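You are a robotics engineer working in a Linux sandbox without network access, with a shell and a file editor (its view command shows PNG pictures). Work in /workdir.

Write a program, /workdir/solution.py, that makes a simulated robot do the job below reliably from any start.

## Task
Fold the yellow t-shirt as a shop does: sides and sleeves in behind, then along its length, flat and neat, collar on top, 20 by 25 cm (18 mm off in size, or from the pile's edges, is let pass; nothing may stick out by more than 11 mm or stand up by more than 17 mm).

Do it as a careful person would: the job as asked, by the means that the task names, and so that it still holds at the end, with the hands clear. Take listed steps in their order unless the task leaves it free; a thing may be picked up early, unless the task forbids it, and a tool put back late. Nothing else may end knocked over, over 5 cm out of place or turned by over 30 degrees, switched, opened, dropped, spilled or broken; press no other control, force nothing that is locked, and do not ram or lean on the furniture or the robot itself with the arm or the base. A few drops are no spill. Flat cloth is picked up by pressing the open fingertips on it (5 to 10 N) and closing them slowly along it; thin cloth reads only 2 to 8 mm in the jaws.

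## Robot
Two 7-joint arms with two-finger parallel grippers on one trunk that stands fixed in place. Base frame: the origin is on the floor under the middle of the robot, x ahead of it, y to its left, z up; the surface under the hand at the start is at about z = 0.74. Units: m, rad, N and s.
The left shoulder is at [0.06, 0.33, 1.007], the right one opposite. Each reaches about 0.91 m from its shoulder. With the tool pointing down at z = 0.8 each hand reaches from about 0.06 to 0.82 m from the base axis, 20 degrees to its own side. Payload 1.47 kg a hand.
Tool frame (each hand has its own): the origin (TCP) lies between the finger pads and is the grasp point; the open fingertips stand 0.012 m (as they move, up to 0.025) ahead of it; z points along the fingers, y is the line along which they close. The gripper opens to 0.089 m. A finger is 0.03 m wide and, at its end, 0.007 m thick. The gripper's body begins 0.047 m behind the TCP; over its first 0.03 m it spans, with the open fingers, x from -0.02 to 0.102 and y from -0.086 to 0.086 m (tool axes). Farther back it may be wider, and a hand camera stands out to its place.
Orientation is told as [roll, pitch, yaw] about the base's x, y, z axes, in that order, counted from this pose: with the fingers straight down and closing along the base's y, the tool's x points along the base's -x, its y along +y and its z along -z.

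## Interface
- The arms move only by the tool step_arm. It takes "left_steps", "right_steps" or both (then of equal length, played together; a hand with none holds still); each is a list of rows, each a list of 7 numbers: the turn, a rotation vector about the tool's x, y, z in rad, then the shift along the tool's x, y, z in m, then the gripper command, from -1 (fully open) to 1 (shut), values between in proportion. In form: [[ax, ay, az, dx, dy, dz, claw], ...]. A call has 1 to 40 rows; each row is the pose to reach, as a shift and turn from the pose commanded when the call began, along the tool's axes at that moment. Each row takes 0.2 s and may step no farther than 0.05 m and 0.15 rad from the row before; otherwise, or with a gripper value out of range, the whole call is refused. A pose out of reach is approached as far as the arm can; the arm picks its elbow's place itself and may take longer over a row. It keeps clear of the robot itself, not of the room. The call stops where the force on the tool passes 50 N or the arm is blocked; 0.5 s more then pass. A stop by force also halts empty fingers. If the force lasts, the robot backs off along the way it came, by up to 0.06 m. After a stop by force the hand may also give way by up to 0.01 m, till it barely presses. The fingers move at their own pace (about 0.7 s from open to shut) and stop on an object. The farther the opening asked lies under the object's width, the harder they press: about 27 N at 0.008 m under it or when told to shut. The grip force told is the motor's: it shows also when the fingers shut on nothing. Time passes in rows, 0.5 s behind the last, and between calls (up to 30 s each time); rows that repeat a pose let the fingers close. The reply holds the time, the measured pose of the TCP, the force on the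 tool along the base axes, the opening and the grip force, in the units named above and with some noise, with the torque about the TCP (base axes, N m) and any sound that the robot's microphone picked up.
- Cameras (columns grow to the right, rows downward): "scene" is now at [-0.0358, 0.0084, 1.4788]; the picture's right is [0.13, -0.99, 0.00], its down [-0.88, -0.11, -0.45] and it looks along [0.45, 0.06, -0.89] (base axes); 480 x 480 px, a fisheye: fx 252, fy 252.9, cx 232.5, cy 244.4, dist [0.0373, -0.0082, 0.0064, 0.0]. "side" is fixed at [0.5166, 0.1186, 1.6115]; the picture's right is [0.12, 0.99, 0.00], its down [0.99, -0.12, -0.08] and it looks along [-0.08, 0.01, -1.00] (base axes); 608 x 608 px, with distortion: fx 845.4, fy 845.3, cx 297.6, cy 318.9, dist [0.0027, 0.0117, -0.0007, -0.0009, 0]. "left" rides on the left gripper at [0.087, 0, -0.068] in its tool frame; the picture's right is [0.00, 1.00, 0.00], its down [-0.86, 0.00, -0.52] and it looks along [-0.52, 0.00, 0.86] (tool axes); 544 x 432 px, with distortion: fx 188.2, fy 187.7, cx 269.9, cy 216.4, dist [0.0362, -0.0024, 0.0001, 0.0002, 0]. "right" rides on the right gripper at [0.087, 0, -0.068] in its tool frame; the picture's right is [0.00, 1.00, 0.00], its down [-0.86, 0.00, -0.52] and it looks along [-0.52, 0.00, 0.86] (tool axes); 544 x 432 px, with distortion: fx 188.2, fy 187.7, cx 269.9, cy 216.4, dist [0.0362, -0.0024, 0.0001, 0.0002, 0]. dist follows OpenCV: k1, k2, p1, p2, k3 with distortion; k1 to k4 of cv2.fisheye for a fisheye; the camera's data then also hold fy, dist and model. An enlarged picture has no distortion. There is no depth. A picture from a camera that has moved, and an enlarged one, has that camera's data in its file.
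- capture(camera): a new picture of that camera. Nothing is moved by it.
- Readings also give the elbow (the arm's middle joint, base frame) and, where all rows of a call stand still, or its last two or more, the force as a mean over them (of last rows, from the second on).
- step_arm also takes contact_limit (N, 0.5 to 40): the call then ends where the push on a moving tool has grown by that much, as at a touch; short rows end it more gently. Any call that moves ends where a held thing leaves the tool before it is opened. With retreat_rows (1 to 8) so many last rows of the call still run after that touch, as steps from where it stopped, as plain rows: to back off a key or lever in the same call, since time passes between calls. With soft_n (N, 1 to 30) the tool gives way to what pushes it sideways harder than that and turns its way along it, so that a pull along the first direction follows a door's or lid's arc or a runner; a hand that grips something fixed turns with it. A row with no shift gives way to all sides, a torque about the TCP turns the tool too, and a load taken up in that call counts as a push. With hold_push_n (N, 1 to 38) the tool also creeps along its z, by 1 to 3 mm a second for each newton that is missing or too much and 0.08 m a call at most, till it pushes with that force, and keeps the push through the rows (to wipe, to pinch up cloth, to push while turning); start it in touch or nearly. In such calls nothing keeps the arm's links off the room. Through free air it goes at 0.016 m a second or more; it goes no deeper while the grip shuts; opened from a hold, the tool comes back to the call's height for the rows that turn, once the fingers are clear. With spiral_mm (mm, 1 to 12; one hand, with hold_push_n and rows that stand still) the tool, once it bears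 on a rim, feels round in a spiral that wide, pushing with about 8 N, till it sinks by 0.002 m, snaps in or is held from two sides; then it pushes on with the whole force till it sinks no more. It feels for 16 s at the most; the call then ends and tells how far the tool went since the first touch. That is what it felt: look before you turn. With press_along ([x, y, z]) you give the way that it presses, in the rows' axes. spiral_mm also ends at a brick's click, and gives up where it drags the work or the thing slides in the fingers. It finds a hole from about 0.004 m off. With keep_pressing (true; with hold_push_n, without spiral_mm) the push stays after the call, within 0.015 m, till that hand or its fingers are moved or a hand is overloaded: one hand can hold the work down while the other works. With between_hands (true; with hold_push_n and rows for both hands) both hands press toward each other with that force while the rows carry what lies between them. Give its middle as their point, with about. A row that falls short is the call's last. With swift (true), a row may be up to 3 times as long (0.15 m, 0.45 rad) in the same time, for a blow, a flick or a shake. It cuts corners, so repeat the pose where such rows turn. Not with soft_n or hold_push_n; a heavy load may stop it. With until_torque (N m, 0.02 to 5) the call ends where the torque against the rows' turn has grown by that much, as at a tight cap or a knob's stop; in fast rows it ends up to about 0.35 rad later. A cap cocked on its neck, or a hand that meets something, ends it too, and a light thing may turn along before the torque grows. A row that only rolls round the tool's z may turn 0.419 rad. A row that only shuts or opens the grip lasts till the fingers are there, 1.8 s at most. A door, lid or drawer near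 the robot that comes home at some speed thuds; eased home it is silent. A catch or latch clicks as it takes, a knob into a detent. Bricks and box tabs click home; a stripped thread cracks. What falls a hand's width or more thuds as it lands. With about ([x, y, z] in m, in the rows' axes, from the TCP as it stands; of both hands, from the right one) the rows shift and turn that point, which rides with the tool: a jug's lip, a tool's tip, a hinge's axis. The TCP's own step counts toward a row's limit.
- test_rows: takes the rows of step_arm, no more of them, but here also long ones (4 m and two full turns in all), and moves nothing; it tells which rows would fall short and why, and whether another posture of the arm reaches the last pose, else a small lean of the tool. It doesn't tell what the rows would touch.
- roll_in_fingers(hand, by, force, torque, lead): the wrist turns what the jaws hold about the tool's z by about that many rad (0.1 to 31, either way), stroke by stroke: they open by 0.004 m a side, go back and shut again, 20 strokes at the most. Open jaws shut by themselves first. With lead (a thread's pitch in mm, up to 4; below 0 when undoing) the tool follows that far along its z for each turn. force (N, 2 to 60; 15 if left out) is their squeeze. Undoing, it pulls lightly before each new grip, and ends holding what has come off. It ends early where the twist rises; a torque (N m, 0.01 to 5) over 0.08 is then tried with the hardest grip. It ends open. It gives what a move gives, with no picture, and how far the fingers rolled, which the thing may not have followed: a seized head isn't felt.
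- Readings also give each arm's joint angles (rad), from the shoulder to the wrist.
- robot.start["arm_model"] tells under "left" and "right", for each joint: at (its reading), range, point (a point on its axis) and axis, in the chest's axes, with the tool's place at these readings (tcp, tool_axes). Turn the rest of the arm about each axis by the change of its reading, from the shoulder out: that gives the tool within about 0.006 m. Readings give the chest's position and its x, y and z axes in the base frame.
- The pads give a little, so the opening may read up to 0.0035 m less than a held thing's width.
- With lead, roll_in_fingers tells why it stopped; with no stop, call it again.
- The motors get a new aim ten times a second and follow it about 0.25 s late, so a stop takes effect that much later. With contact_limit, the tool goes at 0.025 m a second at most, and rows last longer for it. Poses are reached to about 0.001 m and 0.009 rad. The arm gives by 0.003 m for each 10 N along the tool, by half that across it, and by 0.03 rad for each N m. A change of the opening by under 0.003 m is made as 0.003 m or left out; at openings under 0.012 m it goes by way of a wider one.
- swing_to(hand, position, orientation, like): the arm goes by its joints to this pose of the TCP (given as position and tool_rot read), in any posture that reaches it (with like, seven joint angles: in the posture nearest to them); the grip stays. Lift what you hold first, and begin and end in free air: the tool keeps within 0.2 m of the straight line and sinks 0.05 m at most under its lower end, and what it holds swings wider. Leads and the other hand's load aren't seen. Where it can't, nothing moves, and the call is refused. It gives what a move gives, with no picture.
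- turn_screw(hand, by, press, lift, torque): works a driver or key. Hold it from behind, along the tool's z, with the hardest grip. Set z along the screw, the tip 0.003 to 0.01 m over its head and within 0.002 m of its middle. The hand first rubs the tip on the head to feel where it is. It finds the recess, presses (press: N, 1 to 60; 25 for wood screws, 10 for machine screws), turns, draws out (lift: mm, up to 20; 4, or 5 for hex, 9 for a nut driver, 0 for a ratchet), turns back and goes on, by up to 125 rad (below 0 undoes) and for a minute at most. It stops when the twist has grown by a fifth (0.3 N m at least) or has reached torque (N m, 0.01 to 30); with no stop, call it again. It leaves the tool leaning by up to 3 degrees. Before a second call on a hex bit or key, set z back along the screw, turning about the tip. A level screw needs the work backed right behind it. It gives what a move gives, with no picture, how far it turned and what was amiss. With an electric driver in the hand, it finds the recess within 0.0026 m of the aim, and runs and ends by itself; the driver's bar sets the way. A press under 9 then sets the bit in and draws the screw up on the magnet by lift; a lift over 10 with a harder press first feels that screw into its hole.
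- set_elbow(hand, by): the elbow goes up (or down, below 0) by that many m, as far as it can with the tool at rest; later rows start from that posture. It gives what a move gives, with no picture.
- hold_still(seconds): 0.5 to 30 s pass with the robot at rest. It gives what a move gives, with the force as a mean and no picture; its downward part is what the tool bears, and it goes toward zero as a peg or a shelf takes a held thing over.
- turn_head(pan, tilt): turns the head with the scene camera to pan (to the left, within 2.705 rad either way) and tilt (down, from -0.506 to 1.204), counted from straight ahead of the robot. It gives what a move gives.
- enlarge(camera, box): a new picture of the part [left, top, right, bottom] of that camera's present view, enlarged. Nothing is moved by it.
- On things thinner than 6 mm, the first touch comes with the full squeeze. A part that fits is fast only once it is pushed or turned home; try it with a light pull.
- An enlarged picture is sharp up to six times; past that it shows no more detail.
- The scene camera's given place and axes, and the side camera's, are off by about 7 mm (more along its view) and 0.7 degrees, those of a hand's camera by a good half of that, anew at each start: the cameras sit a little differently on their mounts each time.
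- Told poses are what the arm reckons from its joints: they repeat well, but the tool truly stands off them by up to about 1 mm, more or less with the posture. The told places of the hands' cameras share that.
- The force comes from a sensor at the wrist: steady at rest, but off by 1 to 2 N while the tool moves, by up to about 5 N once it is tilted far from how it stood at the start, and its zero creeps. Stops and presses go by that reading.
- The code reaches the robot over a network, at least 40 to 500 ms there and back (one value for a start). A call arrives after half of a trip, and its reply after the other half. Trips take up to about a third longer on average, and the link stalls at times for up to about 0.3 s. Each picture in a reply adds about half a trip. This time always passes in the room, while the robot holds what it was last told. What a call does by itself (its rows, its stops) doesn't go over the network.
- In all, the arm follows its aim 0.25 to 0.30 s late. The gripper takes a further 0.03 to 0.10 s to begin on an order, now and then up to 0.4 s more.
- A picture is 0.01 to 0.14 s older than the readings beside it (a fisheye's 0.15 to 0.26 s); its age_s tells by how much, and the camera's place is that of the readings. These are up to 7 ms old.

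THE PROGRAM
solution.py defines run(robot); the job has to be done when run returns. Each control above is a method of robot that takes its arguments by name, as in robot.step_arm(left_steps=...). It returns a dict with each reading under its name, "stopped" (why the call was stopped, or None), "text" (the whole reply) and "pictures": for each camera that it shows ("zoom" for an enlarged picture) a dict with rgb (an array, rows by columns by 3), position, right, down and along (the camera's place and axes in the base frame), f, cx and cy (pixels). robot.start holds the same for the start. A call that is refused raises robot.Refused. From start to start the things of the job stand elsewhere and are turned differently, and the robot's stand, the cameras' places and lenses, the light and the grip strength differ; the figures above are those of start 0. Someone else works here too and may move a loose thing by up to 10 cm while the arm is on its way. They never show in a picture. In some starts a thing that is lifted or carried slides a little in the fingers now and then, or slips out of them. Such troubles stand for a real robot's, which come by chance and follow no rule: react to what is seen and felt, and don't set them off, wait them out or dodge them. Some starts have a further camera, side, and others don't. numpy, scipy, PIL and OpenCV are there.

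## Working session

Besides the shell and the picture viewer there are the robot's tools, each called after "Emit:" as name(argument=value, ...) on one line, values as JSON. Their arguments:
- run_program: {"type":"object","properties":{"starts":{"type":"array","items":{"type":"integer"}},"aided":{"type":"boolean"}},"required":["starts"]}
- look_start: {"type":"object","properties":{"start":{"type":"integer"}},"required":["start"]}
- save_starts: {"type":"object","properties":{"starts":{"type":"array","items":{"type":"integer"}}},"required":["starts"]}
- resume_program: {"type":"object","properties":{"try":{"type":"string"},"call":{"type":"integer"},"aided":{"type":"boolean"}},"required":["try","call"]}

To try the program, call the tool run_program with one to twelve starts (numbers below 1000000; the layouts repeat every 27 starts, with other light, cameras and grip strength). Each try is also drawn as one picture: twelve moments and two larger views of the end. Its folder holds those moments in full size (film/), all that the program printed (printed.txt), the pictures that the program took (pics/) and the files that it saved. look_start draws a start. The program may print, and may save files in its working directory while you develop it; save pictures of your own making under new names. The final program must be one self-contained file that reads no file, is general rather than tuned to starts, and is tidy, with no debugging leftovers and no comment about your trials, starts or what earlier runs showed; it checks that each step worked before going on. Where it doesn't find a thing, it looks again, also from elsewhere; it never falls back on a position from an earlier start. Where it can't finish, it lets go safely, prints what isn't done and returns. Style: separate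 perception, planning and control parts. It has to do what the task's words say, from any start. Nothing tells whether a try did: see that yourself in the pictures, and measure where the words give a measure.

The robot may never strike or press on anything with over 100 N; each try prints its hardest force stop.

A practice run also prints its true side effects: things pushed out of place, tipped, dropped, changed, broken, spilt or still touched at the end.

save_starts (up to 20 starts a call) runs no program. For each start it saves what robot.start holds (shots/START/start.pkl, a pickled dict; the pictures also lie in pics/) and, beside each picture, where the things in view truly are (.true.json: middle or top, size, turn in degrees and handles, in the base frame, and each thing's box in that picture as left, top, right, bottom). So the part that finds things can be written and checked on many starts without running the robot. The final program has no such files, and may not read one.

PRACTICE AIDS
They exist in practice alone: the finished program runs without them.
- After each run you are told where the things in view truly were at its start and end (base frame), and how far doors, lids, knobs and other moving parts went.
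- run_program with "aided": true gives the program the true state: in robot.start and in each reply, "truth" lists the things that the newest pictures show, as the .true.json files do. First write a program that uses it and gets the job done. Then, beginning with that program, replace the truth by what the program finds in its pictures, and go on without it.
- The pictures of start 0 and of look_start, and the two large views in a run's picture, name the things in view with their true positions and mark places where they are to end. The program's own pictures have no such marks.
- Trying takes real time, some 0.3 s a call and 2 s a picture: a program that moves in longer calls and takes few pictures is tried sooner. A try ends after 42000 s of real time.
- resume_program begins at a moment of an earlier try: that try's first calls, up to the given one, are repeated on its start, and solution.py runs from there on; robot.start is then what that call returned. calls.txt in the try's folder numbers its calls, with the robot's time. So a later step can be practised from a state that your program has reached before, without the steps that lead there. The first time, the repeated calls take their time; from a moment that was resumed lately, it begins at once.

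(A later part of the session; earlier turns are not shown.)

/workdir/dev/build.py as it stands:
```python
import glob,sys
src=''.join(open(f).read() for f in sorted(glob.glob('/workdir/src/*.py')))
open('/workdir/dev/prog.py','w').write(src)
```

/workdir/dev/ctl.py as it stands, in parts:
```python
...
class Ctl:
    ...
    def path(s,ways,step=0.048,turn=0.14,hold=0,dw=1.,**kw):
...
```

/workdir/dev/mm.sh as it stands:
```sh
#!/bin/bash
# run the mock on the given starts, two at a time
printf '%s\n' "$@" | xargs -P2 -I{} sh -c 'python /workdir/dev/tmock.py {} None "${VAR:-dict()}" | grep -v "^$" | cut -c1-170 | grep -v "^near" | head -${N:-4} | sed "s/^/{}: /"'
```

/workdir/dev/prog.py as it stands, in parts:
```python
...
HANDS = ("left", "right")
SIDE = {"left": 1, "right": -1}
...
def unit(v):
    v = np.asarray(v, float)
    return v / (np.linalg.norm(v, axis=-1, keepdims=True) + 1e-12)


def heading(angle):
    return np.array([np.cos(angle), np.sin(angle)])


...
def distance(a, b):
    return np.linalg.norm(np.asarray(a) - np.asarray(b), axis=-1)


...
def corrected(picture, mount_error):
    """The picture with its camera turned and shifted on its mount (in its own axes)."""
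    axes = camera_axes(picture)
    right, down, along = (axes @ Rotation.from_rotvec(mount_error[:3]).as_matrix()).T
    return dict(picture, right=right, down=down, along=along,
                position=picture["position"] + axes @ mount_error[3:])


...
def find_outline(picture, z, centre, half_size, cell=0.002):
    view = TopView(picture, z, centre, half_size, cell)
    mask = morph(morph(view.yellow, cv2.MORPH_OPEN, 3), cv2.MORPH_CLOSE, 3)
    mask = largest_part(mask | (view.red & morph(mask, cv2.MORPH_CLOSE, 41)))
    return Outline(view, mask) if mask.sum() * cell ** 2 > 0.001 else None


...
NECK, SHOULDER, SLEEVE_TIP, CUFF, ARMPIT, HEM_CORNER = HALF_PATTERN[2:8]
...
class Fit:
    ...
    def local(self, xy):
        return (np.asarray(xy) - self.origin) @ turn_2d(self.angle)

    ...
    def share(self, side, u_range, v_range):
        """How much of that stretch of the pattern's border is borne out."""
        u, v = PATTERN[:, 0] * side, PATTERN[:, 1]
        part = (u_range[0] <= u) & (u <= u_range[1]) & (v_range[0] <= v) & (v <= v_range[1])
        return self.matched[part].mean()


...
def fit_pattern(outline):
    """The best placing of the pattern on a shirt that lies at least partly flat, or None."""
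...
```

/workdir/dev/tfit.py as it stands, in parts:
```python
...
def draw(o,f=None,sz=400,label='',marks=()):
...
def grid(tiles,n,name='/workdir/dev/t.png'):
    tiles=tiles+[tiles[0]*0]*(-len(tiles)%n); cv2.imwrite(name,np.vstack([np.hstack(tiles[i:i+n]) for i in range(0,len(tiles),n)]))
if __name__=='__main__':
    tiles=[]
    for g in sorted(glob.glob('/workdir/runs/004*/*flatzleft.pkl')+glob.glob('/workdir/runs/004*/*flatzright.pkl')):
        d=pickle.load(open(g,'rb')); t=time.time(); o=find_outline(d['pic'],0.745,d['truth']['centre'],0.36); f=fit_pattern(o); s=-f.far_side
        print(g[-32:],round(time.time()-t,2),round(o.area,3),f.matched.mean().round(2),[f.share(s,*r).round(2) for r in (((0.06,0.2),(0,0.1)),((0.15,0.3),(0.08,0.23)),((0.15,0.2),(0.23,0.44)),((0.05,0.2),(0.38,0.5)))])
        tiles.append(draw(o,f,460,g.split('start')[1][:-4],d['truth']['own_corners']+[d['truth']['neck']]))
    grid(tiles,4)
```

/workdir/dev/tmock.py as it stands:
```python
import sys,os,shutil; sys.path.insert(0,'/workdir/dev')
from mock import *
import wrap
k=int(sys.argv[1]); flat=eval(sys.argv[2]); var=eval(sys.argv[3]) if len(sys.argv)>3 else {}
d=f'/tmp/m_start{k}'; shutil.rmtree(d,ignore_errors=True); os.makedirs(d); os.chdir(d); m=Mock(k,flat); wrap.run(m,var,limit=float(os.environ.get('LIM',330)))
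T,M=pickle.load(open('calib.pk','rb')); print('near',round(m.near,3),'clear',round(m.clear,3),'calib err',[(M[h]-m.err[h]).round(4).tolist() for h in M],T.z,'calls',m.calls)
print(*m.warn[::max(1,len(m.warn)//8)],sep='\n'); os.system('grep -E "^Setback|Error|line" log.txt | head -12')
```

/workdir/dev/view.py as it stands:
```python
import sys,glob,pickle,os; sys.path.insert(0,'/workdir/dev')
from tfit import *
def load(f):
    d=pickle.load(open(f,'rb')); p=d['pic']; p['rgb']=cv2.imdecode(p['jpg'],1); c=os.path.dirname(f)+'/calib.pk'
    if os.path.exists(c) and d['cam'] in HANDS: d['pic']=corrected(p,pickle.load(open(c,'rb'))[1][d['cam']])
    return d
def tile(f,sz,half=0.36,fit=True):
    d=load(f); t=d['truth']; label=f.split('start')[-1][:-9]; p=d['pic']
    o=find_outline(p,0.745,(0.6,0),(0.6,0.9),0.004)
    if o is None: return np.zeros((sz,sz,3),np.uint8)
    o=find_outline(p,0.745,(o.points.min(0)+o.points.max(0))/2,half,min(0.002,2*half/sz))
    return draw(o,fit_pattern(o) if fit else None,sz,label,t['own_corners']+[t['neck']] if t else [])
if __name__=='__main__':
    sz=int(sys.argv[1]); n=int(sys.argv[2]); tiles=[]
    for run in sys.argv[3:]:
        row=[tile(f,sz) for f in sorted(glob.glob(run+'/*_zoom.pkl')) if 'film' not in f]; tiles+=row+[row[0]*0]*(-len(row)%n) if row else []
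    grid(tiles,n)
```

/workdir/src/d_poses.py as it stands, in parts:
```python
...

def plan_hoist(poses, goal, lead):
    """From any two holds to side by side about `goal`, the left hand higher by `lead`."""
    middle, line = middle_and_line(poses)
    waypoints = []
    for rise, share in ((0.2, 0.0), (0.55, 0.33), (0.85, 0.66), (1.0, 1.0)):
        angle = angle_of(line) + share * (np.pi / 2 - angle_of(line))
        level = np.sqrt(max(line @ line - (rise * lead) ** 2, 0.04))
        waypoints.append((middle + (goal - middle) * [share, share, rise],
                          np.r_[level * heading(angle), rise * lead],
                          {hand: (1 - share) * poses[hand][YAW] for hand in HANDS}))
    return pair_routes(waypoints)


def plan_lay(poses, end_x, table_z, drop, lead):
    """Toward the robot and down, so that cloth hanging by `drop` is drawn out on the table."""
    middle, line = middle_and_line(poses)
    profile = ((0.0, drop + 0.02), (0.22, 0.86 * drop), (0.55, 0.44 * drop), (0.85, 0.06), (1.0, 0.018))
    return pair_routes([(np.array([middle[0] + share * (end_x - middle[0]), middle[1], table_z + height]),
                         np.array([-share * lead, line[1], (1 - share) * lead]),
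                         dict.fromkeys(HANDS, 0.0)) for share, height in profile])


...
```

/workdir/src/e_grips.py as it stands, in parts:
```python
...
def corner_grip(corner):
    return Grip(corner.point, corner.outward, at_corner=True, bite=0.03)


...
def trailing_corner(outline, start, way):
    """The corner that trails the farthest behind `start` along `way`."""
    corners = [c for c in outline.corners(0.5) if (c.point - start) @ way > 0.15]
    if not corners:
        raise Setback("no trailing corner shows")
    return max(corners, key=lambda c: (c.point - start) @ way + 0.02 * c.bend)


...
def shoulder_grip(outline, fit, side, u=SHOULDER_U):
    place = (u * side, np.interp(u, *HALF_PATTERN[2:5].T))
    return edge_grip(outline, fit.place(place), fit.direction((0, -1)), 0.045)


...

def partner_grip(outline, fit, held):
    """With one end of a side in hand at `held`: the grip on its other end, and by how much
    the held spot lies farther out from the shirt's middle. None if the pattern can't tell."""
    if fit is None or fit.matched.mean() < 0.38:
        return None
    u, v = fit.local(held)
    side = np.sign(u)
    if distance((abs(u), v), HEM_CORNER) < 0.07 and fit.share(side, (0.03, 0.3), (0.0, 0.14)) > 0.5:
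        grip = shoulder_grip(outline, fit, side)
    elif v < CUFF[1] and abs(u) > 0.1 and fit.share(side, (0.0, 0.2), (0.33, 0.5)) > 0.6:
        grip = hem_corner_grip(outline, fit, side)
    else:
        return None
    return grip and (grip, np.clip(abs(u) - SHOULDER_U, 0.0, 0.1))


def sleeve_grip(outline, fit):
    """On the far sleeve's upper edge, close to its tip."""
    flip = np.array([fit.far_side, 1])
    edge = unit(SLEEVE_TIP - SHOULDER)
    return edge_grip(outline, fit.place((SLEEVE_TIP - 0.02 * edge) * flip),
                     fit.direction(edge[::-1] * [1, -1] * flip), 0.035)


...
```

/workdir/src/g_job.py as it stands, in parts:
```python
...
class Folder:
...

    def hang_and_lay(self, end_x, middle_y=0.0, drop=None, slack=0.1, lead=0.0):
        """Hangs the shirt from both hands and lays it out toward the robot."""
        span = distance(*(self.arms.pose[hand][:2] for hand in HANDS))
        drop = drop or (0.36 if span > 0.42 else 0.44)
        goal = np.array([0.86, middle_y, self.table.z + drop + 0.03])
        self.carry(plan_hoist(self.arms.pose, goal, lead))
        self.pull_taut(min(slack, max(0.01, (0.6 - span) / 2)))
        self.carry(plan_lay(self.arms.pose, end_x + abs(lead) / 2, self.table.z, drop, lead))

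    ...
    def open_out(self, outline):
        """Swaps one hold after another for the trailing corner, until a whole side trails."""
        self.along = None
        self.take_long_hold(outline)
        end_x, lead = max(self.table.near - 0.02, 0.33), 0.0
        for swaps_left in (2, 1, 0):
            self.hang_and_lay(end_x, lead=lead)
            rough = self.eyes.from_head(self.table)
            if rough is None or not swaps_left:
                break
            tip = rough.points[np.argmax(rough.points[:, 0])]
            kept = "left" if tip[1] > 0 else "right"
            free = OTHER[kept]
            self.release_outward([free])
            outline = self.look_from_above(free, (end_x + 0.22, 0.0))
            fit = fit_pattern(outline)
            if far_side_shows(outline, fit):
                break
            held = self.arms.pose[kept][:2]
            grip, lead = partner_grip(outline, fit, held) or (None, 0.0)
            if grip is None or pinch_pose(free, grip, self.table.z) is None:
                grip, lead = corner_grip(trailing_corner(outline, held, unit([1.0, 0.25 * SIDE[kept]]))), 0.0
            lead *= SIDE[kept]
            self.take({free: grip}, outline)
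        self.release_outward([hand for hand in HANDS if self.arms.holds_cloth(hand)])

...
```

View /workdir/dev/t.png

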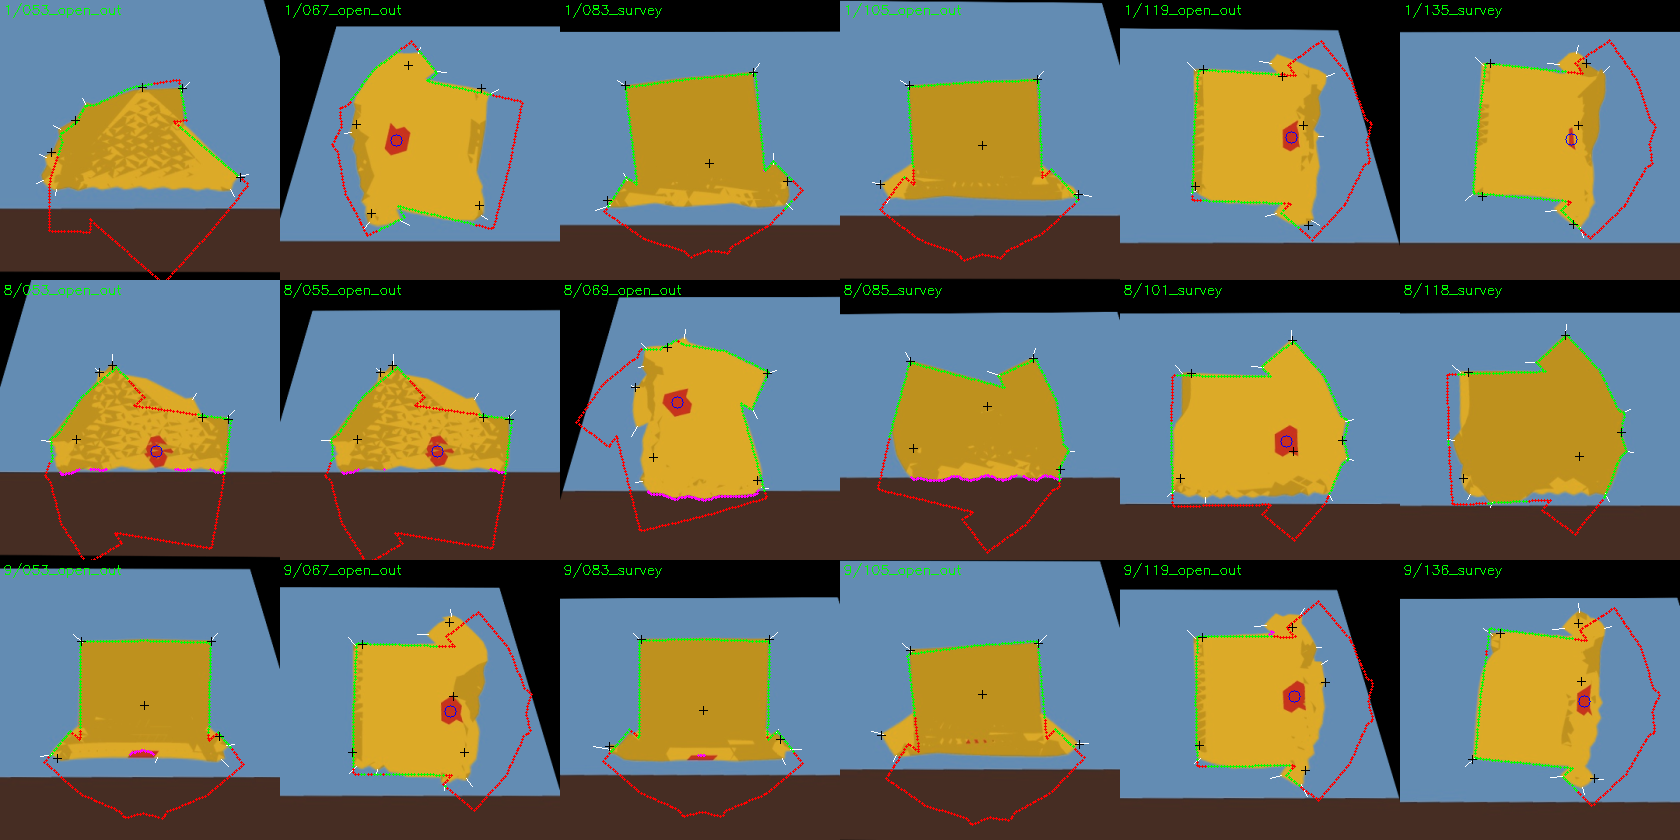

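```bash
cd /workdir; cat > dev/ed.py <<'EOF'
def sub(p,a,b,n=1):
    p='/workdir/'+p; s=open(p).read(); assert a in s,(p,a); open(p,'w').write(s.replace(a,b) if n==0 else s.replace(a,b,n))
def between(p,a,b,new):
    p='/workdir/'+p; s=open(p).read(); i=s.index(a); j=s.index(b,i) if b else len(s); open(p,'w').write(s[:i]+new+s[j:])
EOF
cd dev; python - <<'EOF'
from ed import *
p='src/d_poses.py'
sub(p,'def plan_hoist(poses, goal, lead):\n    """From any two holds to side by side about `goal`, the left hand higher by `lead`."""','def plan_hoist(poses, goal):\n    """From any two holds to side by side about `goal`, as far apart as before."""')
sub(p,"        level = np.sqrt(max(line @ line - (rise * lead) ** 2, 0.04))\n","")
sub(p,"np.r_[level * heading(angle), rise * lead]","np.r_[np.linalg.norm(line) * heading(angle), 0.0]")
sub(p,"table_z, drop, lead):","table_z, drop):")
sub(p,"np.array([-share * lead, line[1], (1 - share) * lead]),\n                         dict","line * [0, 1, 0], dict")
between('src/e_grips.py','def partner_grip','def sleeve_grip','''def partner_grip(outline, fit, held):
    """With a hem corner in hand at `held`, the grip on that side's shoulder if it shows."""
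    if fit is None or fit.matched.mean() < 0.33:
        return None
    u, v = fit.local(held)
    side = np.sign(u)
    if distance((abs(u), v), HEM_CORNER) < 0.07 and fit.share(side, (0.03, 0.3), (0.0, 0.14)) > 0.5:
        return shoulder_grip(outline, fit, side)
    return None


''')
p='src/g_job.py'
sub(p,"slack=0.1, lead=0.0)","slack=0.1)"); sub(p,"goal, lead))","goal))"); sub(p,"end_x + abs(lead) / 2, self.table.z, drop, lead)","end_x, self.table.z, drop)")
sub(p,"end_x, lead = max(self.table.near - 0.02, 0.33), 0.0","end_x = max(self.table.near - 0.02, 0.33)"); sub(p,"(end_x, lead=lead)","(end_x)")
sub(p,"grip, lead = partner_grip(outline, fit, held) or (None, 0.0)","grip = partner_grip(outline, fit, held)")
sub(p,"grip, lead = corner_grip(trailing_corner(outline, held, unit([1.0, 0.25 * SIDE[kept]]))), 0.0\n            lead *= SIDE[kept]","grip = corner_grip(trailing_corner(outline, held, unit([1.0, 0.25 * SIDE[kept]])))")
sub(p,", lead=0.0)",")")
EOF
cd ..; python dev/build.py; N=1 dev/mm.sh 1 5 8 12; VAR="dict(HEM_BY_CORNER=True,ONE_HAND=True)" N=3 dev/mm.sh 2 3
```

```text
5: open_out@42 first_side@119 second_side@146 length@169 end 199.0 folded to 0.194 by 0.213 m, stick-out 0.003
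1: open_out@41 turn_over@137 turn_over@164 first_side@191 second_side@218 length@239 end 271.4 folded to 0.199 by 0.210 m, stick-out 0.010
8: open_out@41 turn_over@138 turn_over@166 turn_over@196 first_side@226 second_side@252 length@276 end 308.8 folded to 0.194 by 0.204 m, stick-out 0.005
12: open_out@42 first_side@120 second_side@147 length@168 end 200.6 folded to 0.204 by 0.216 m, stick-out 0.008
3: open_out@42 turn_over@119 first_side@149 second_side@180 length@201 end 225.0 folded to 0.209 by 0.295 m, stick-out 0.019
2: open_out@42 turn_over@96 turn_over@123 first_side@150 second_side@181 length@205 open_out@226 turn_over@303 open_out@329 LIMIT end 332.6
2: 332 left err 0.000 jump 0.20 q [ 2.8 -1.1 -2.1  1.1 -0.9  1.4 -0.3] at [0.71 0.17 0.82]
```

Emit:
run_program(starts=[0,1,2,3,4,5,6,7,8,9,10,11], aided=true)

```text
start 0: the program ran to its end; ended at 290 s after 169 calls; force stops 0; side effects: school tee is still touched; picture: runs/005_start0/film.png
truly, at the start (base frame, m): yellow t-shirt middle [0.606, 0.206, 0.766], its own corners (two of the hem, then the upper outer ends) [[0.546, 0.207, 0.746], [0.589, 0.239, 0.742], [0.602, 0.171, 0.741], [0.664, 0.34, 0.747]], the middle of its top edge [0.658, 0.225, 0.742], 20% lying open
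truly, at the end (base frame, m): yellow t-shirt middle [0.852, -0.039, 1.035], its own corners (two of the hem, then the upper outer ends) [[0.879, 0.197, 0.886], [0.853, 0.213, 1.17], [0.896, -0.168, 1.108], [0.822, -0.153, 0.793]], the middle of its top edge [0.853, -0.245, 1.056], 17% lying open
open_out@40 open_out@164 turn_over@247 turn_over@276 LIMIT end 290.3

start 1: the program ran to its end; ended at 290 s after 170 calls; force stops 0; side effects: none; picture: runs/005_start1/film.png
truly, at the start (base frame, m): yellow t-shirt middle [0.552, 0.119, 0.766], its own corners (two of the hem, then the upper outer ends) [[0.5, 0.088, 0.746], [0.52, 0.138, 0.742], [0.566, 0.087, 0.741], [0.53, 0.263, 0.747]], the middle of its top edge [0.586, 0.162, 0.742], 20% lying open
truly, at the end (base frame, m): yellow t-shirt middle [0.474, 0.049, 0.746], its own corners (two of the hem, then the upper outer ends) [[0.628, -0.181, 0.742], [0.375, -0.217, 0.756], [0.474, 0.16, 0.753], [0.671, 0.187, 0.741]], the middle of its top edge [0.415, 0.255, 0.742], 76% lying open
open_out@37 open_out@156 turn_over@236 turn_over@264 LIMIT end 290.3

start 2: the program ran to its end; ended at 291 s after 211 calls; force stops 0; side effects: school tee on the floor; picture: runs/005_start2/film.png
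truly, at the start (base frame, m): yellow t-shirt middle [0.584, -0.057, 0.766], its own corners (two of the hem, then the upper outer ends) [[0.525, -0.065, 0.746], [0.562, -0.027, 0.742], [0.585, -0.092, 0.741], [0.619, 0.085, 0.747]], the middle of its top edge [0.632, -0.03, 0.742], 20% lying open
truly, at the end (base frame, m): yellow t-shirt middle [0.315, 0.071, 0.026], its own corners (two of the hem, then the upper outer ends) [[0.261, 0.078, 0.002], [0.334, -0.116, 0.002], [0.242, 0.007, 0.021], [0.263, 0.061, 0.013]], the middle of its top edge [0.242, 0.116, 0.037], 19% lying open
open_out@41 let_go@192 let_go@209 let_go@224 let_go@239 let_go@254 let_go@269 let_go@284 LIMIT end 290.5

start 3: the program ran to its end; ended at 292 s after 170 calls; force stops 0; side effects: school tee is still touched; picture: runs/005_start3/film.png
truly, at the start (base frame, m): yellow t-shirt middle [0.654, 0.162, 0.766], its own corners (two of the hem, then the upper outer ends) [[0.612, 0.121, 0.746], [0.619, 0.174, 0.742], [0.676, 0.135, 0.741], [0.6, 0.298, 0.747]], the middle of its top edge [0.678, 0.213, 0.742], 20% lying open
truly, at the end (base frame, m): yellow t-shirt middle [0.858, -0.126, 1.009], its own corners (two of the hem, then the upper outer ends) [[0.87, 0.099, 1.153], [0.834, 0.108, 0.925], [0.806, -0.229, 0.785], [0.907, -0.262, 1.019]], the middle of its top edge [0.834, -0.312, 1.052], 23% lying open
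open_out@40 turn_over@170 turn_over@199 turn_over@226 turn_over@254 first_side@281 LIMIT end 292.0

start 4: the program ran to its end; ended at 292 s after 153 calls; force stops 0; side effects: school tee is still touched; picture: runs/005_start4/film.png
truly, at the start (base frame, m): yellow t-shirt middle [0.483, 0.094, 0.766], its own corners (two of the hem, then the upper outer ends) [[0.425, 0.079, 0.746], [0.457, 0.122, 0.742], [0.488, 0.06, 0.741], [0.501, 0.239, 0.747]], the middle of its top edge [0.528, 0.127, 0.742], 21% lying open
truly, at the end (base frame, m): yellow t-shirt middle [0.543, 0.133, 0.746], its own corners (two of the hem, then the upper outer ends) [[0.661, -0.109, 0.742], [0.469, -0.113, 0.748], [0.58, 0.243, 0.751], [0.738, 0.243, 0.747]], the middle of its top edge [0.486, 0.335, 0.742], 68% lying open
open_out@47 turn_over@158 turn_over@190 turn_over@222 first_side@254 turn_over@285 LIMIT end 291.7

start 5: the program ran to its end; ended at 291 s after 174 calls; force stops 0; side effects: school tee is still touched; picture: runs/005_start5/film.png
truly, at the start (base frame, m): yellow t-shirt middle [0.55, -0.12, 0.766], its own corners (two of the hem, then the upper outer ends) [[0.498, -0.149, 0.746], [0.52, -0.1, 0.742], [0.564, -0.153, 0.741], [0.535, 0.025, 0.747]], the middle of its top edge [0.587, -0.078, 0.742], 21% lying open
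truly, at the end (base frame, m): yellow t-shirt middle [0.369, 0.027, 0.752], its own corners (two of the hem, then the upper outer ends) [[0.329, 0.254, 0.764], [0.538, 0.026, 0.742], [0.315, -0.26, 0.75], [0.307, 0.249, 0.741]], the middle of its top edge [0.41, -0.002, 0.742], 39% lying open
open_out@36 open_out@172 let_go@215 open_out@231 LIMIT end 291.0

start 6: the program ran to its end; ended at 291 s after 135 calls; force stops 0; side effects: none; picture: runs/005_start6/film.png
truly, at the start (base frame, m): yellow t-shirt middle [0.49, 0.057, 0.766], its own corners (two of the hem, then the upper outer ends) [[0.435, 0.033, 0.746], [0.461, 0.081, 0.742], [0.5, 0.024, 0.741], [0.486, 0.203, 0.747]], the middle of its top edge [0.529, 0.096, 0.742], 20% lying open
truly, at the end (base frame, m): yellow t-shirt middle [0.53, 0.134, 0.748], its own corners (two of the hem, then the upper outer ends) [[0.632, -0.117, 0.742], [0.484, -0.111, 0.749], [0.589, 0.239, 0.758], [0.619, 0.236, 0.741]], the middle of its top edge [0.492, 0.341, 0.742], 60% lying open
open_out@54 turn_over@180 first_side@216 second_side@251 let_go@251 second_side@266 let_go@266 second_side@281 let_go@281 LIMIT end 290.7

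start 7: the program ran to its end; ended at 291 s after 167 calls; force stops 0; side effects: school tee is still touched; picture: runs/005_start7/film.png
truly, at the start (base frame, m): yellow t-shirt middle [0.578, 0.218, 0.766], its own corners (two of the hem, then the upper outer ends) [[0.526, 0.188, 0.746], [0.546, 0.238, 0.742], [0.592, 0.186, 0.741], [0.557, 0.362, 0.747]], the middle of its top edge [0.612, 0.261, 0.742], 20% lying open
truly, at the end (base frame, m): yellow t-shirt middle [0.861, -0.126, 1.009], its own corners (two of the hem, then the upper outer ends) [[0.877, 0.105, 1.133], [0.858, 0.117, 0.918], [0.817, -0.231, 0.783], [0.923, -0.277, 1.039]], the middle of its top edge [0.845, -0.318, 1.047], 21% lying open
open_out@38 first_side@166 turn_over@193 turn_over@222 turn_over@251 first_side@279 LIMIT end 290.8

start 8: the program ran to its end; ended at 292 s after 161 calls; force stops 0; side effects: school tee is still touched; picture: runs/005_start8/film.png
truly, at the start (base frame, m): yellow t-shirt middle [0.623, 0.155, 0.766], its own corners (two of the hem, then the upper outer ends) [[0.574, 0.121, 0.746], [0.59, 0.173, 0.742], [0.64, 0.124, 0.741], [0.592, 0.298, 0.747]], the middle of its top edge [0.655, 0.201, 0.742], 21% lying open
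truly, at the end (base frame, m): yellow t-shirt middle [0.484, -0.009, 0.745], its own corners (two of the hem, then the upper outer ends) [[0.484, -0.244, 0.742], [0.335, -0.193, 0.769], [0.32, 0.19, 0.759], [0.775, 0.011, 0.741]], the middle of its top edge [0.559, 0.186, 0.742], 83% lying open
open_out@40 first_side@166 open_out@198 LIMIT end 292.1

start 9: the program ran to its end; ended at 291 s after 142 calls; force stops 0; side effects: school tee is still touched; picture: runs/005_start9/film.png
truly, at the start (base frame, m): yellow t-shirt middle [0.48, -0.146, 0.766], its own corners (two of the hem, then the upper outer ends) [[0.424, -0.167, 0.746], [0.453, -0.121, 0.742], [0.489, -0.18, 0.741], [0.485, 0.0, 0.747]], the middle of its top edge [0.522, -0.11, 0.742], 20% lying open
truly, at the end (base frame, m): yellow t-shirt middle [0.474, 0.014, 0.747], its own corners (two of the hem, then the upper outer ends) [[0.324, -0.192, 0.757], [0.564, -0.249, 0.742], [0.744, 0.065, 0.745], [0.33, 0.188, 0.763]], the middle of its top edge [0.506, 0.175, 0.742], 77% lying open
open_out@49 open_out@210 LIMIT end 290.8

start 10: the program ran to its end; ended at 293 s after 158 calls; force stops 0; side effects: school tee is still touched; picture: runs/005_start10/film.png
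truly, at the start (base frame, m): yellow t-shirt middle [0.527, -0.169, 0.766], its own corners (two of the hem, then the upper outer ends) [[0.468, -0.17, 0.746], [0.51, -0.136, 0.742], [0.524, -0.204, 0.741], [0.58, -0.033, 0.747]], the middle of its top edge [0.579, -0.149, 0.742], 20% lying open
truly, at the end (base frame, m): yellow t-shirt middle [0.481, 0.041, 0.749], its own corners (two of the hem, then the upper outer ends) [[0.405, -0.204, 0.757], [0.582, -0.174, 0.742], [0.668, 0.122, 0.741], [0.486, 0.167, 0.748]], the middle of its top edge [0.414, 0.236, 0.742], 67% lying open
open_out@42 turn_over@151 first_side@182 turn_over@211 first_side@242 turn_over@270 LIMIT end 292.8

start 11: the program ran to its end; ended at 291 s after 170 calls; force stops 0; side effects: none; picture: runs/005_start11/film.png
truly, at the start (base frame, m): yellow t-shirt middle [0.515, 0.086, 0.766], its own corners (two of the hem, then the upper outer ends) [[0.457, 0.072, 0.746], [0.491, 0.114, 0.742], [0.52, 0.052, 0.741], [0.537, 0.231, 0.747]], the middle of its top edge [0.561, 0.118, 0.742], 20% lying open
truly, at the end (base frame, m): yellow t-shirt middle [0.546, 0.127, 0.75], its own corners (two of the hem, then the upper outer ends) [[0.654, -0.105, 0.749], [0.479, -0.125, 0.75], [0.578, 0.243, 0.748], [0.522, 0.197, 0.767]], the middle of its top edge [0.514, 0.332, 0.742], 50% lying open
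open_out@40 let_go@44 open_out@57 turn_over@159 turn_over@188 turn_over@216 first_side@244 second_side@274 LIMIT end 291.4
```

```bash
cd /workdir; python dev/view.py 235 8 runs/005_start0 runs/005_start1 runs/005_start2 runs/005_start3; grep -h -E "^table|Setback|TEXT" runs/005_start*/log.txt | cut -c1-200 | sort | uniq -c | sort -rn | head -40
```

```text
     11      TEXT ["stopped in row 6 (right hand): the force on the tool changed by as much as was asked; the commanded pose now lies on the row's line, as far along as the tool got"]
      9      TEXT ["stopped in row 5 (right hand): the force on the tool changed by as much as was asked; the commanded pose now lies on the row's line, as far along as the tool got"]
      7 Setback: the table or the shirt is not to be seen
      7      TEXT ["stopped in row 12 (right hand): the force on the tool changed by as much as was asked; the commanded pose now lies on the row's line, as far along as the tool got"]
      5      TEXT ["stopped in row 6 (left hand): the force on the tool changed by as much as was asked; the commanded pose now lies on the row's line, as far along as the tool got"]
      5      TEXT ["stopped in row 4 (right hand): the force on the tool changed by as much as was asked; the commanded pose now lies on the row's line, as far along as the tool got"]
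      5      TEXT ["stopped in row 12 (left hand): the force on the tool changed by as much as was asked; the commanded pose now lies on the row's line, as far along as the tool got"]
      4      TEXT ["stopped in row 5 (left hand): the force on the tool changed by as much as was asked; the commanded pose now lies on the row's line, as far along as the tool got"]
      4      TEXT ["stopped in row 10 (right hand): the force on the tool changed by as much as was asked; the commanded pose now lies on the row's line, as far along as the tool got"]
      3 Setback: the far sleeve or hem corner does not show
      3      TEXT ["stopped in row 8 (left hand): the force on the tool changed by as much as was asked; the commanded pose now lies on the row's line, as far along as the tool got"]
      3      TEXT ["stopped in row 7 (right hand): the force on the tool changed by as much as was asked; the commanded pose now lies on the row's line, as far along as the tool got"]
      3      TEXT ["stopped in row 11 (right hand): the force on the tool changed by as much as was asked; the commanded pose now lies on the row's line, as far along as the tool got"]
      3      TEXT ["stopped in row 11 (left hand): the force on the tool changed by as much as was asked; the commanded pose now lies on the row's line, as far along as the tool got"]
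      3      TEXT ["stopped in row 10 (left hand): the force on the tool changed by as much as was asked; the commanded pose now lies on the row's line, as far along as the tool got"]
      2      TEXT ["stopped in row 9 (left hand): the force on the tool changed by as much as was asked; the commanded pose now lies on the row's line, as far along as the tool got"]
      2      TEXT ["stopped in row 15 (right hand): the force on the tool changed by as much as was asked; the commanded pose now lies on the row's line, as far along as the tool got"]
      2      TEXT ["stopped in row 14 (left hand): the force on the tool changed by as much as was asked; the commanded pose now lies on the row's line, as far along as the tool got"]
      2      TEXT ["stopped in row 13 (right hand): the force on the tool changed by as much as was asked; the commanded pose now lies on the row's line, as far along as the tool got"]
      1 table Table(near=np.float64(0.3723353434844412), far=np.float64(1.041441936810658), z=np.float64(0.7409085449824108)) {'left': [-0.004, 0.004, 0.0032, 0.002, 0.0042, 0.0026], 'right': [0.0016, 0.0022,
      1 table Table(near=np.float64(0.37129393061444693), far=np.float64(1.0500404963097068), z=np.float64(0.7398080209141478)) {'left': [0.0091, 0.0039, -0.0012, -0.0014, 0.002, -0.0004], 'right': [0.001, 0.
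      1 table Table(near=np.float64(0.3712400230329495), far=np.float64(1.047595929684732), z=np.float64(0.740308125727975)) {'left': [0.0021, -0.0006, -0.0011, 0.0026, 0.001, 0.0003], 'right': [-0.001, 0.002
      1 table Table(near=np.float64(0.32254210135927747), far=np.float64(0.9928133250908842), z=np.float64(0.7406085915653053)) {'left': [-0.0004, 0.0062, -0.0054, 0.0015, 0.001, -0.0015], 'right': [-0.0037, 
      1 table Table(near=np.float64(0.32211079195920955), far=np.float64(0.9960567871975712), z=np.float64(0.740207974330112)) {'left': [-0.007, -0.0024, 0.0009, -0.0012, 0.002, 0.0005], 'right': [-0.003, 0.0
      1 table Table(near=np.float64(0.32189067381641456), far=np.float64(0.9959000167271046), z=np.float64(0.7403080209141477)) {'left': [-0.0015, -0.0053, 0.0014, -0.0024, 0.0004, 0.001], 'right': [-0.0047, 
      1 table Table(near=np.float64(0.2737762755678733), far=np.float64(0.9467424485086091), z=np.float64(0.740908125727975)) {'left': [0.0043, -0.0001, -0.0124, -0.0014, 0.0015, -0.0079], 'right': [-0.0036, 
      1 table Table(near=np.float64(0.27316967938925896), far=np.float64(0.9426024449096968), z=np.float64(0.740108125727975)) {'left': [-0.0006, 0.0014, 0.004, 0.0012, 0.0042, -0.0004], 'right': [0.0048, -0.
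      1 table Table(near=np.float64(0.2722273089957717), far=np.float64(0.9485513091245177), z=np.float64(0.7407082072497321)) {'left': [-0.0032, 0.0009, -0.0108, 0.0008, 0.0001, 0.0059], 'right': [-0.0036, 0
      1 table Table(near=np.float64(0.2713020406017721), far=np.float64(0.9482938474530167), z=np.float64(0.7400080674980904)) {'left': [0.0012, -0.0016, 0.0068, 0.0021, 0.0024, 0.001], 'right': [0.0034, 0.00
      1 table Table(near=np.float64(0.2222237688580843), far=np.float64(0.8966875751452689), z=np.float64(0.7403080791441489)) {'left': [0.0025, -0.003, 0.0052, -0.0016, 0.0039, -0.0003], 'right': [-0.0045, -
      1 table Table(near=np.float64(0.22133285464580077), far=np.float64(0.8999123593238287), z=np.float64(0.740508160666069)) {'left': [0.0008, -0.001, 0.0025, 0.0017, 0.0036, 0.0001], 'right': [-0.0035, -0.
      1 Setback: the shirt has been moved
      1 Setback: no trailing corner shows
      1      TEXT ["stopped in row 7 (left hand): the force on the tool changed by as much as was asked; the commanded pose now lies on the row's line, as far along as the tool got"]
      1      TEXT ["stopped in row 4 (left hand): the force on the tool changed by as much as was asked; the commanded pose now lies on the row's line, as far along as the tool got"]
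      1      TEXT ["stopped in row 3 (left hand): the force on the tool changed by as much as was asked; the commanded pose now lies on the row's line, as far along as the tool got"]
      1      TEXT ["stopped in row 14 (right hand): the force on the tool changed by as much as was asked; the commanded pose now lies on the row's line, as far along as the tool got"]
      1      TEXT ["stopped in row 13 (left hand): the force on the tool changed by as much as was asked; the commanded pose now lies on the row's line, as far along as the tool got"]
```

View /workdir/dev/t.png

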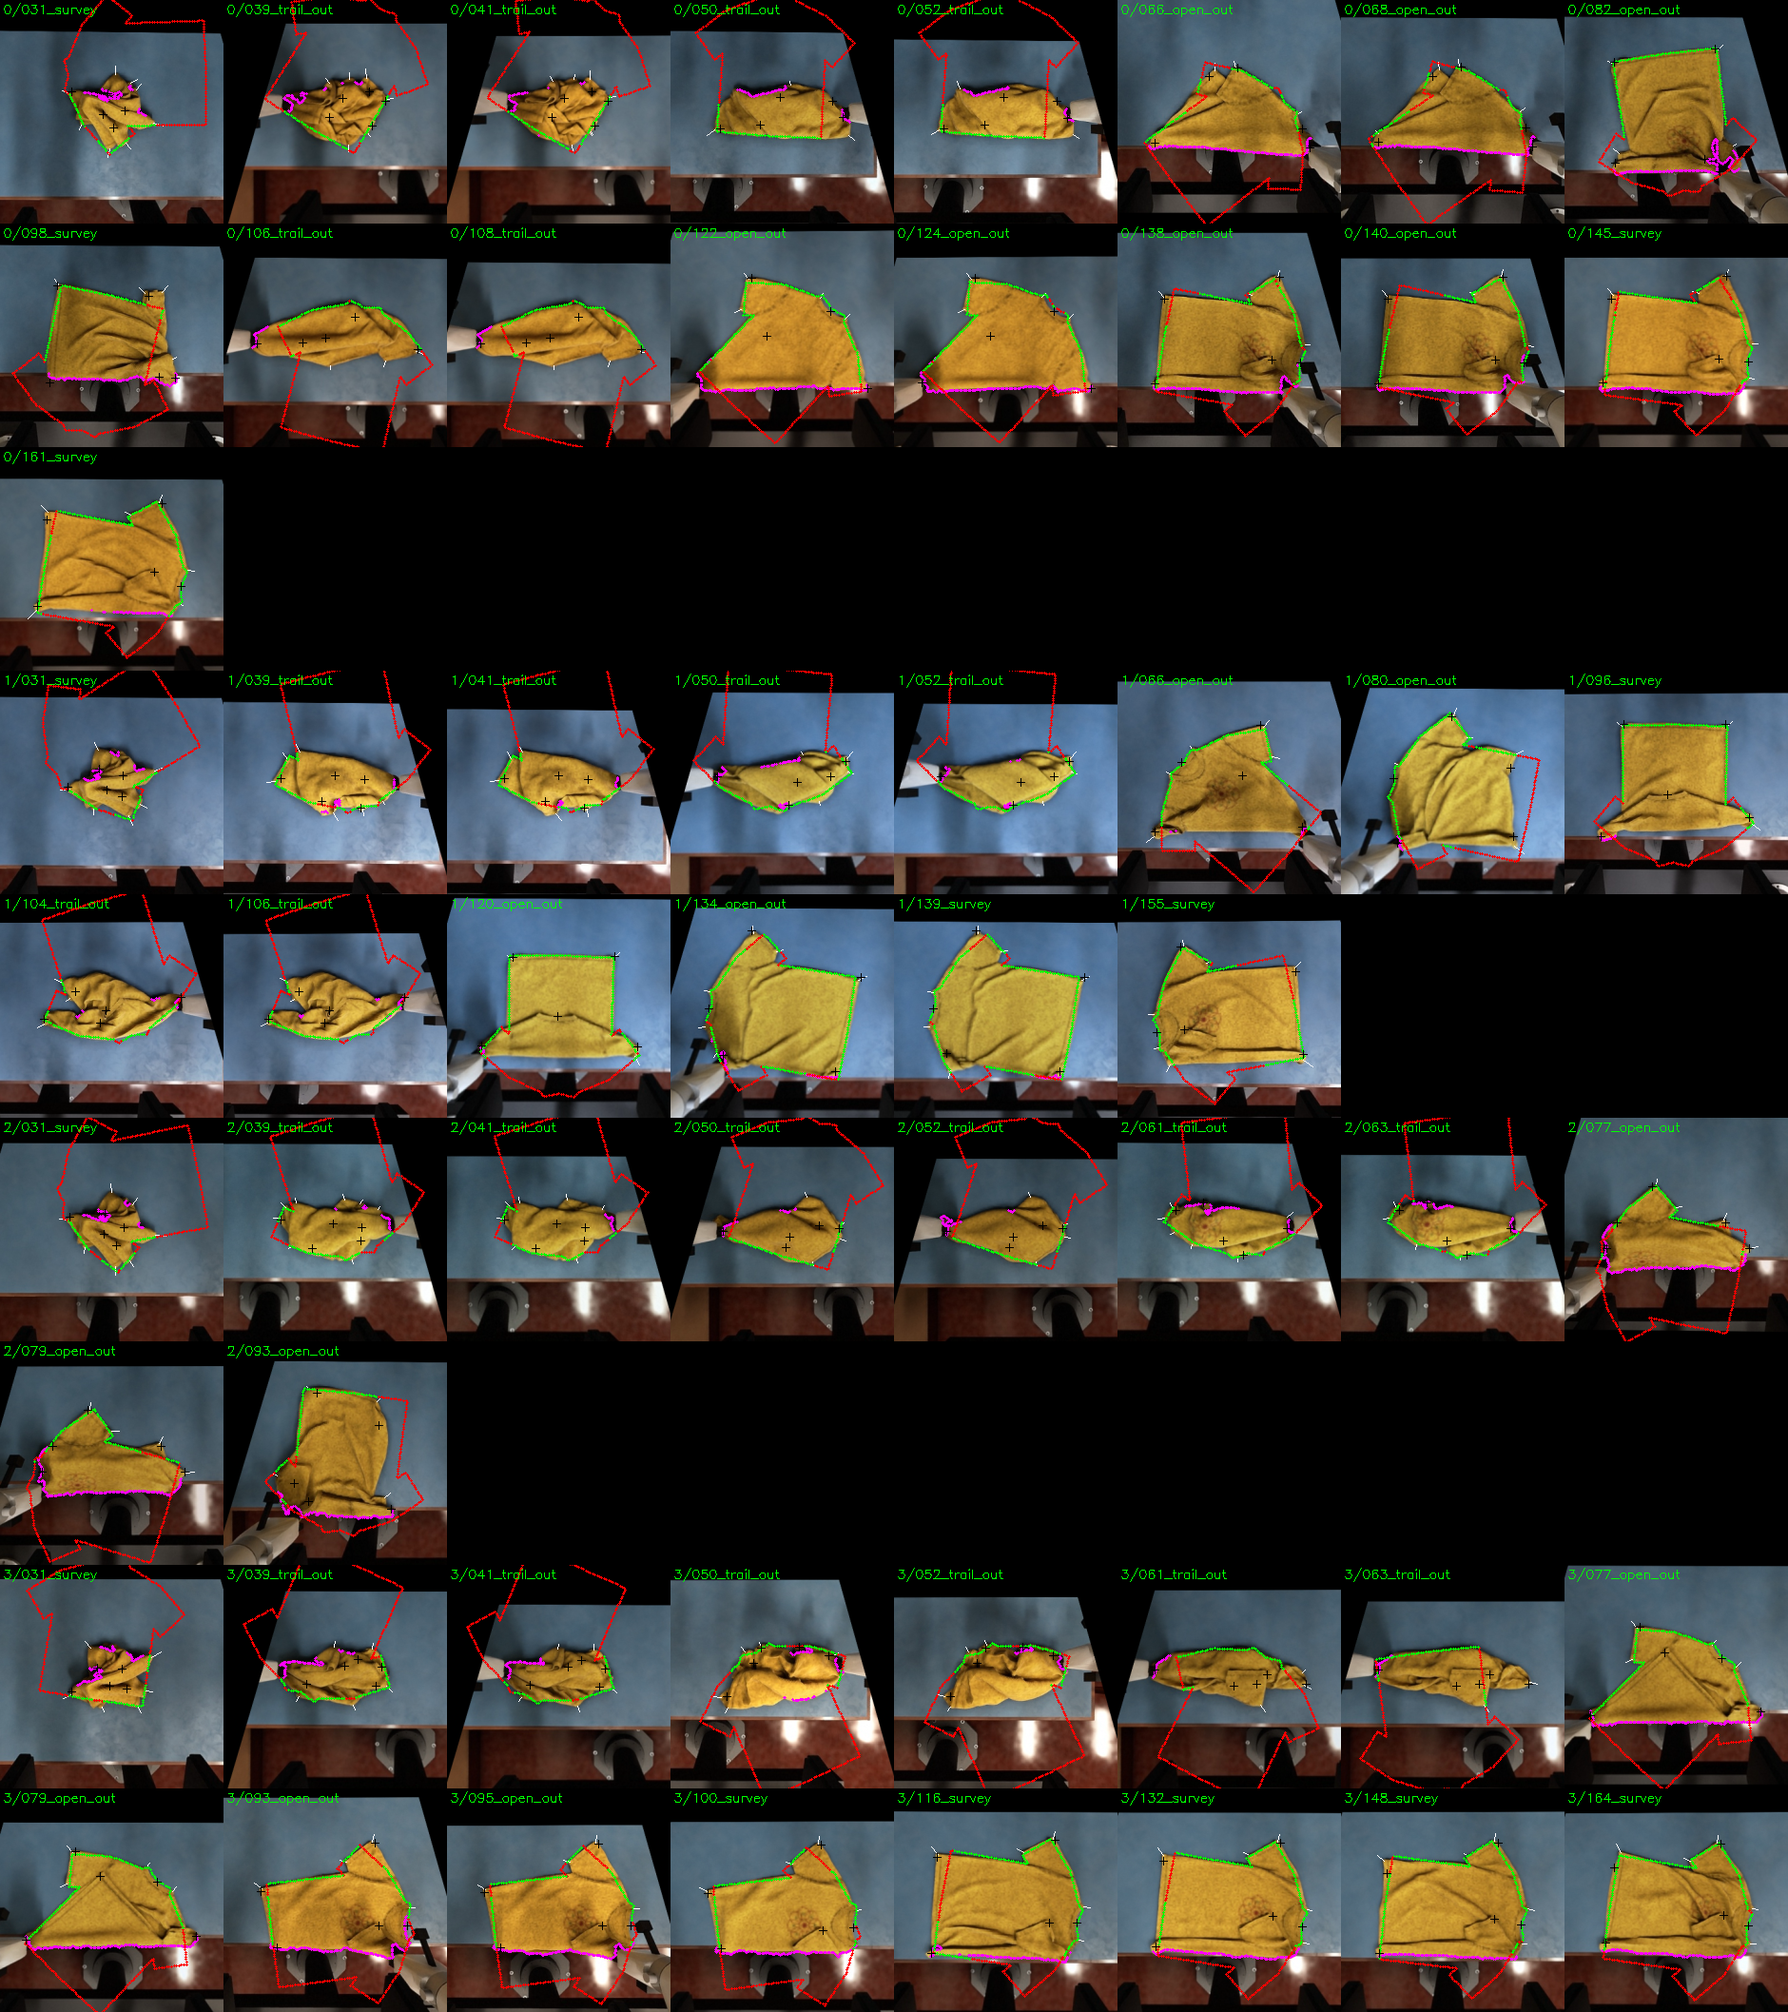

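```bash
cd /workdir; cat > dev/view.py <<'EOF'
import sys,glob,pickle,os,re; sys.path.insert(0,'/workdir/dev')
from tfit import *
def load(f):
    d=pickle.load(open(f,'rb')); p=d['pic']; p['rgb']=cv2.imdecode(p['jpg'],1); c=os.path.dirname(f)+'/calib.pk'
    if os.path.exists(c) and d['cam'] in HANDS: d['pic']=corrected(p,pickle.load(open(c,'rb'))[1][d['cam']])
    return d
def outl(d,half=0.36,cell=0.002):
    o=find_outline(d['pic'],0.745,(0.6,0),(0.6,0.9),0.004)
    return o and find_outline(d['pic'],0.745,(o.points.min(0)+o.points.max(0))/2,half,cell)
def tile(f,sz,half=0.33,fit=True):
    d=load(f); t=d['truth']; label=f.split('start')[-1][:-9]; p=d['pic']
    if 'film' in f or not f.endswith('zoom.pkl'):
        k=sz/max(p['rgb'].shape); im=cv2.resize(p['rgb'][:,:,::-1],None,fx=k,fy=k,interpolation=cv2.INTER_AREA); out=np.zeros((sz,sz,3),np.uint8); out[:im.shape[0],:im.shape[1]]=im[:sz,:sz]; cv2.putText(out,label,(3,14),0,0.45,(0,255,0),1); return out
    o=outl(d,half,min(0.002,2*half/sz))
    if o is None: return np.zeros((sz,sz,3),np.uint8)
    return draw(o,fit_pattern(o) if fit else None,sz,label,t['own_corners']+[t['neck']] if t else [])
def zooms(run,film=False):
    fs=[f for f in sorted(glob.glob(run+'/*_zoom.pkl')) if film or 'film' not in f]; n=lambda f:int(os.path.basename(f)[:3]); tag=lambda f:os.path.basename(f)[4:]
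    return [f for f,g in zip(fs,fs[1:]+[None]) if not(g and n(g)==n(f)+2 and tag(g)==tag(f) and 'film' not in f)]
if __name__=='__main__':
    # view.py SIZE COLS RUN STARTS [regex] [half] [nofit]
    sz=int(sys.argv[1]); n=int(sys.argv[2]); tiles=[]; rx=sys.argv[5] if len(sys.argv)>5 else ''; half=float(sys.argv[6]) if len(sys.argv)>6 else 0.33
    for k in sys.argv[4].split(','):
        run=(sys.argv[3] if '/' in sys.argv[3] else '/workdir/runs/'+sys.argv[3])+'_start'+k
        row=[tile(f,sz,half,len(sys.argv)<8) for f in zooms(run,'film' in rx) if re.search(rx,os.path.basename(f))]; tiles+=row
    grid(tiles,n)
EOF
python dev/view.py 205 9 005 4,5,6,7,8,9,10,11 'survey|open' ; for k in 0 1 2 3 4 5 6 7 8 9 10 11; do grep -E "^trail_out|^take|grips" runs/005_start$k/log.txt | head -3 | cut -c1-130 | tail -2; done | head -12
```

```text
   grips {'left': ([0.563, 0.076], [-0.16, -0.99])}
trail_out t 46.7 [[0.545, 0.206, 0.746], [0.59, 0.238, 0.742], [0.602, 0.171, 0.741], [0.664, 0.338, 0.748]] [0.658, 0.224, 0.742]
   grips {'right': ([0.579, -0.015], [0.32, -0.95])}
trail_out t 45.2 [[0.5, 0.087, 0.746], [0.521, 0.138, 0.742], [0.566, 0.087, 0.741], [0.531, 0.262, 0.748]] [0.587, 0.162, 0.742] 
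   grips {'right': ([0.565, -0.192], [0.09, -1.0])}
trail_out t 48.2 [[0.523, -0.066, 0.746], [0.562, -0.028, 0.742], [0.585, -0.092, 0.741], [0.619, 0.083, 0.748]] [0.632, -0.031, 0
   grips {'left': ([0.716, 0.04], [0.56, -0.83])}
trail_out t 47.3 [[0.611, 0.119, 0.746], [0.62, 0.174, 0.742], [0.676, 0.135, 0.741], [0.601, 0.296, 0.748]] [0.678, 0.212, 0.742]
   grips {'right': ([0.476, -0.043], [0.07, -1.0])}
trail_out t 55.4 [[0.424, 0.079, 0.746], [0.458, 0.121, 0.742], [0.488, 0.06, 0.741], [0.502, 0.238, 0.748]] [0.528, 0.126, 0.742]
   grips {'right': ([0.575, -0.253], [0.32, -0.95])}
trail_out t 42.5 [[0.497, -0.149, 0.746], [0.52, -0.1, 0.742], [0.564, -0.153, 0.741], [0.535, 0.024, 0.748]] [0.587, -0.079, 0.74
```

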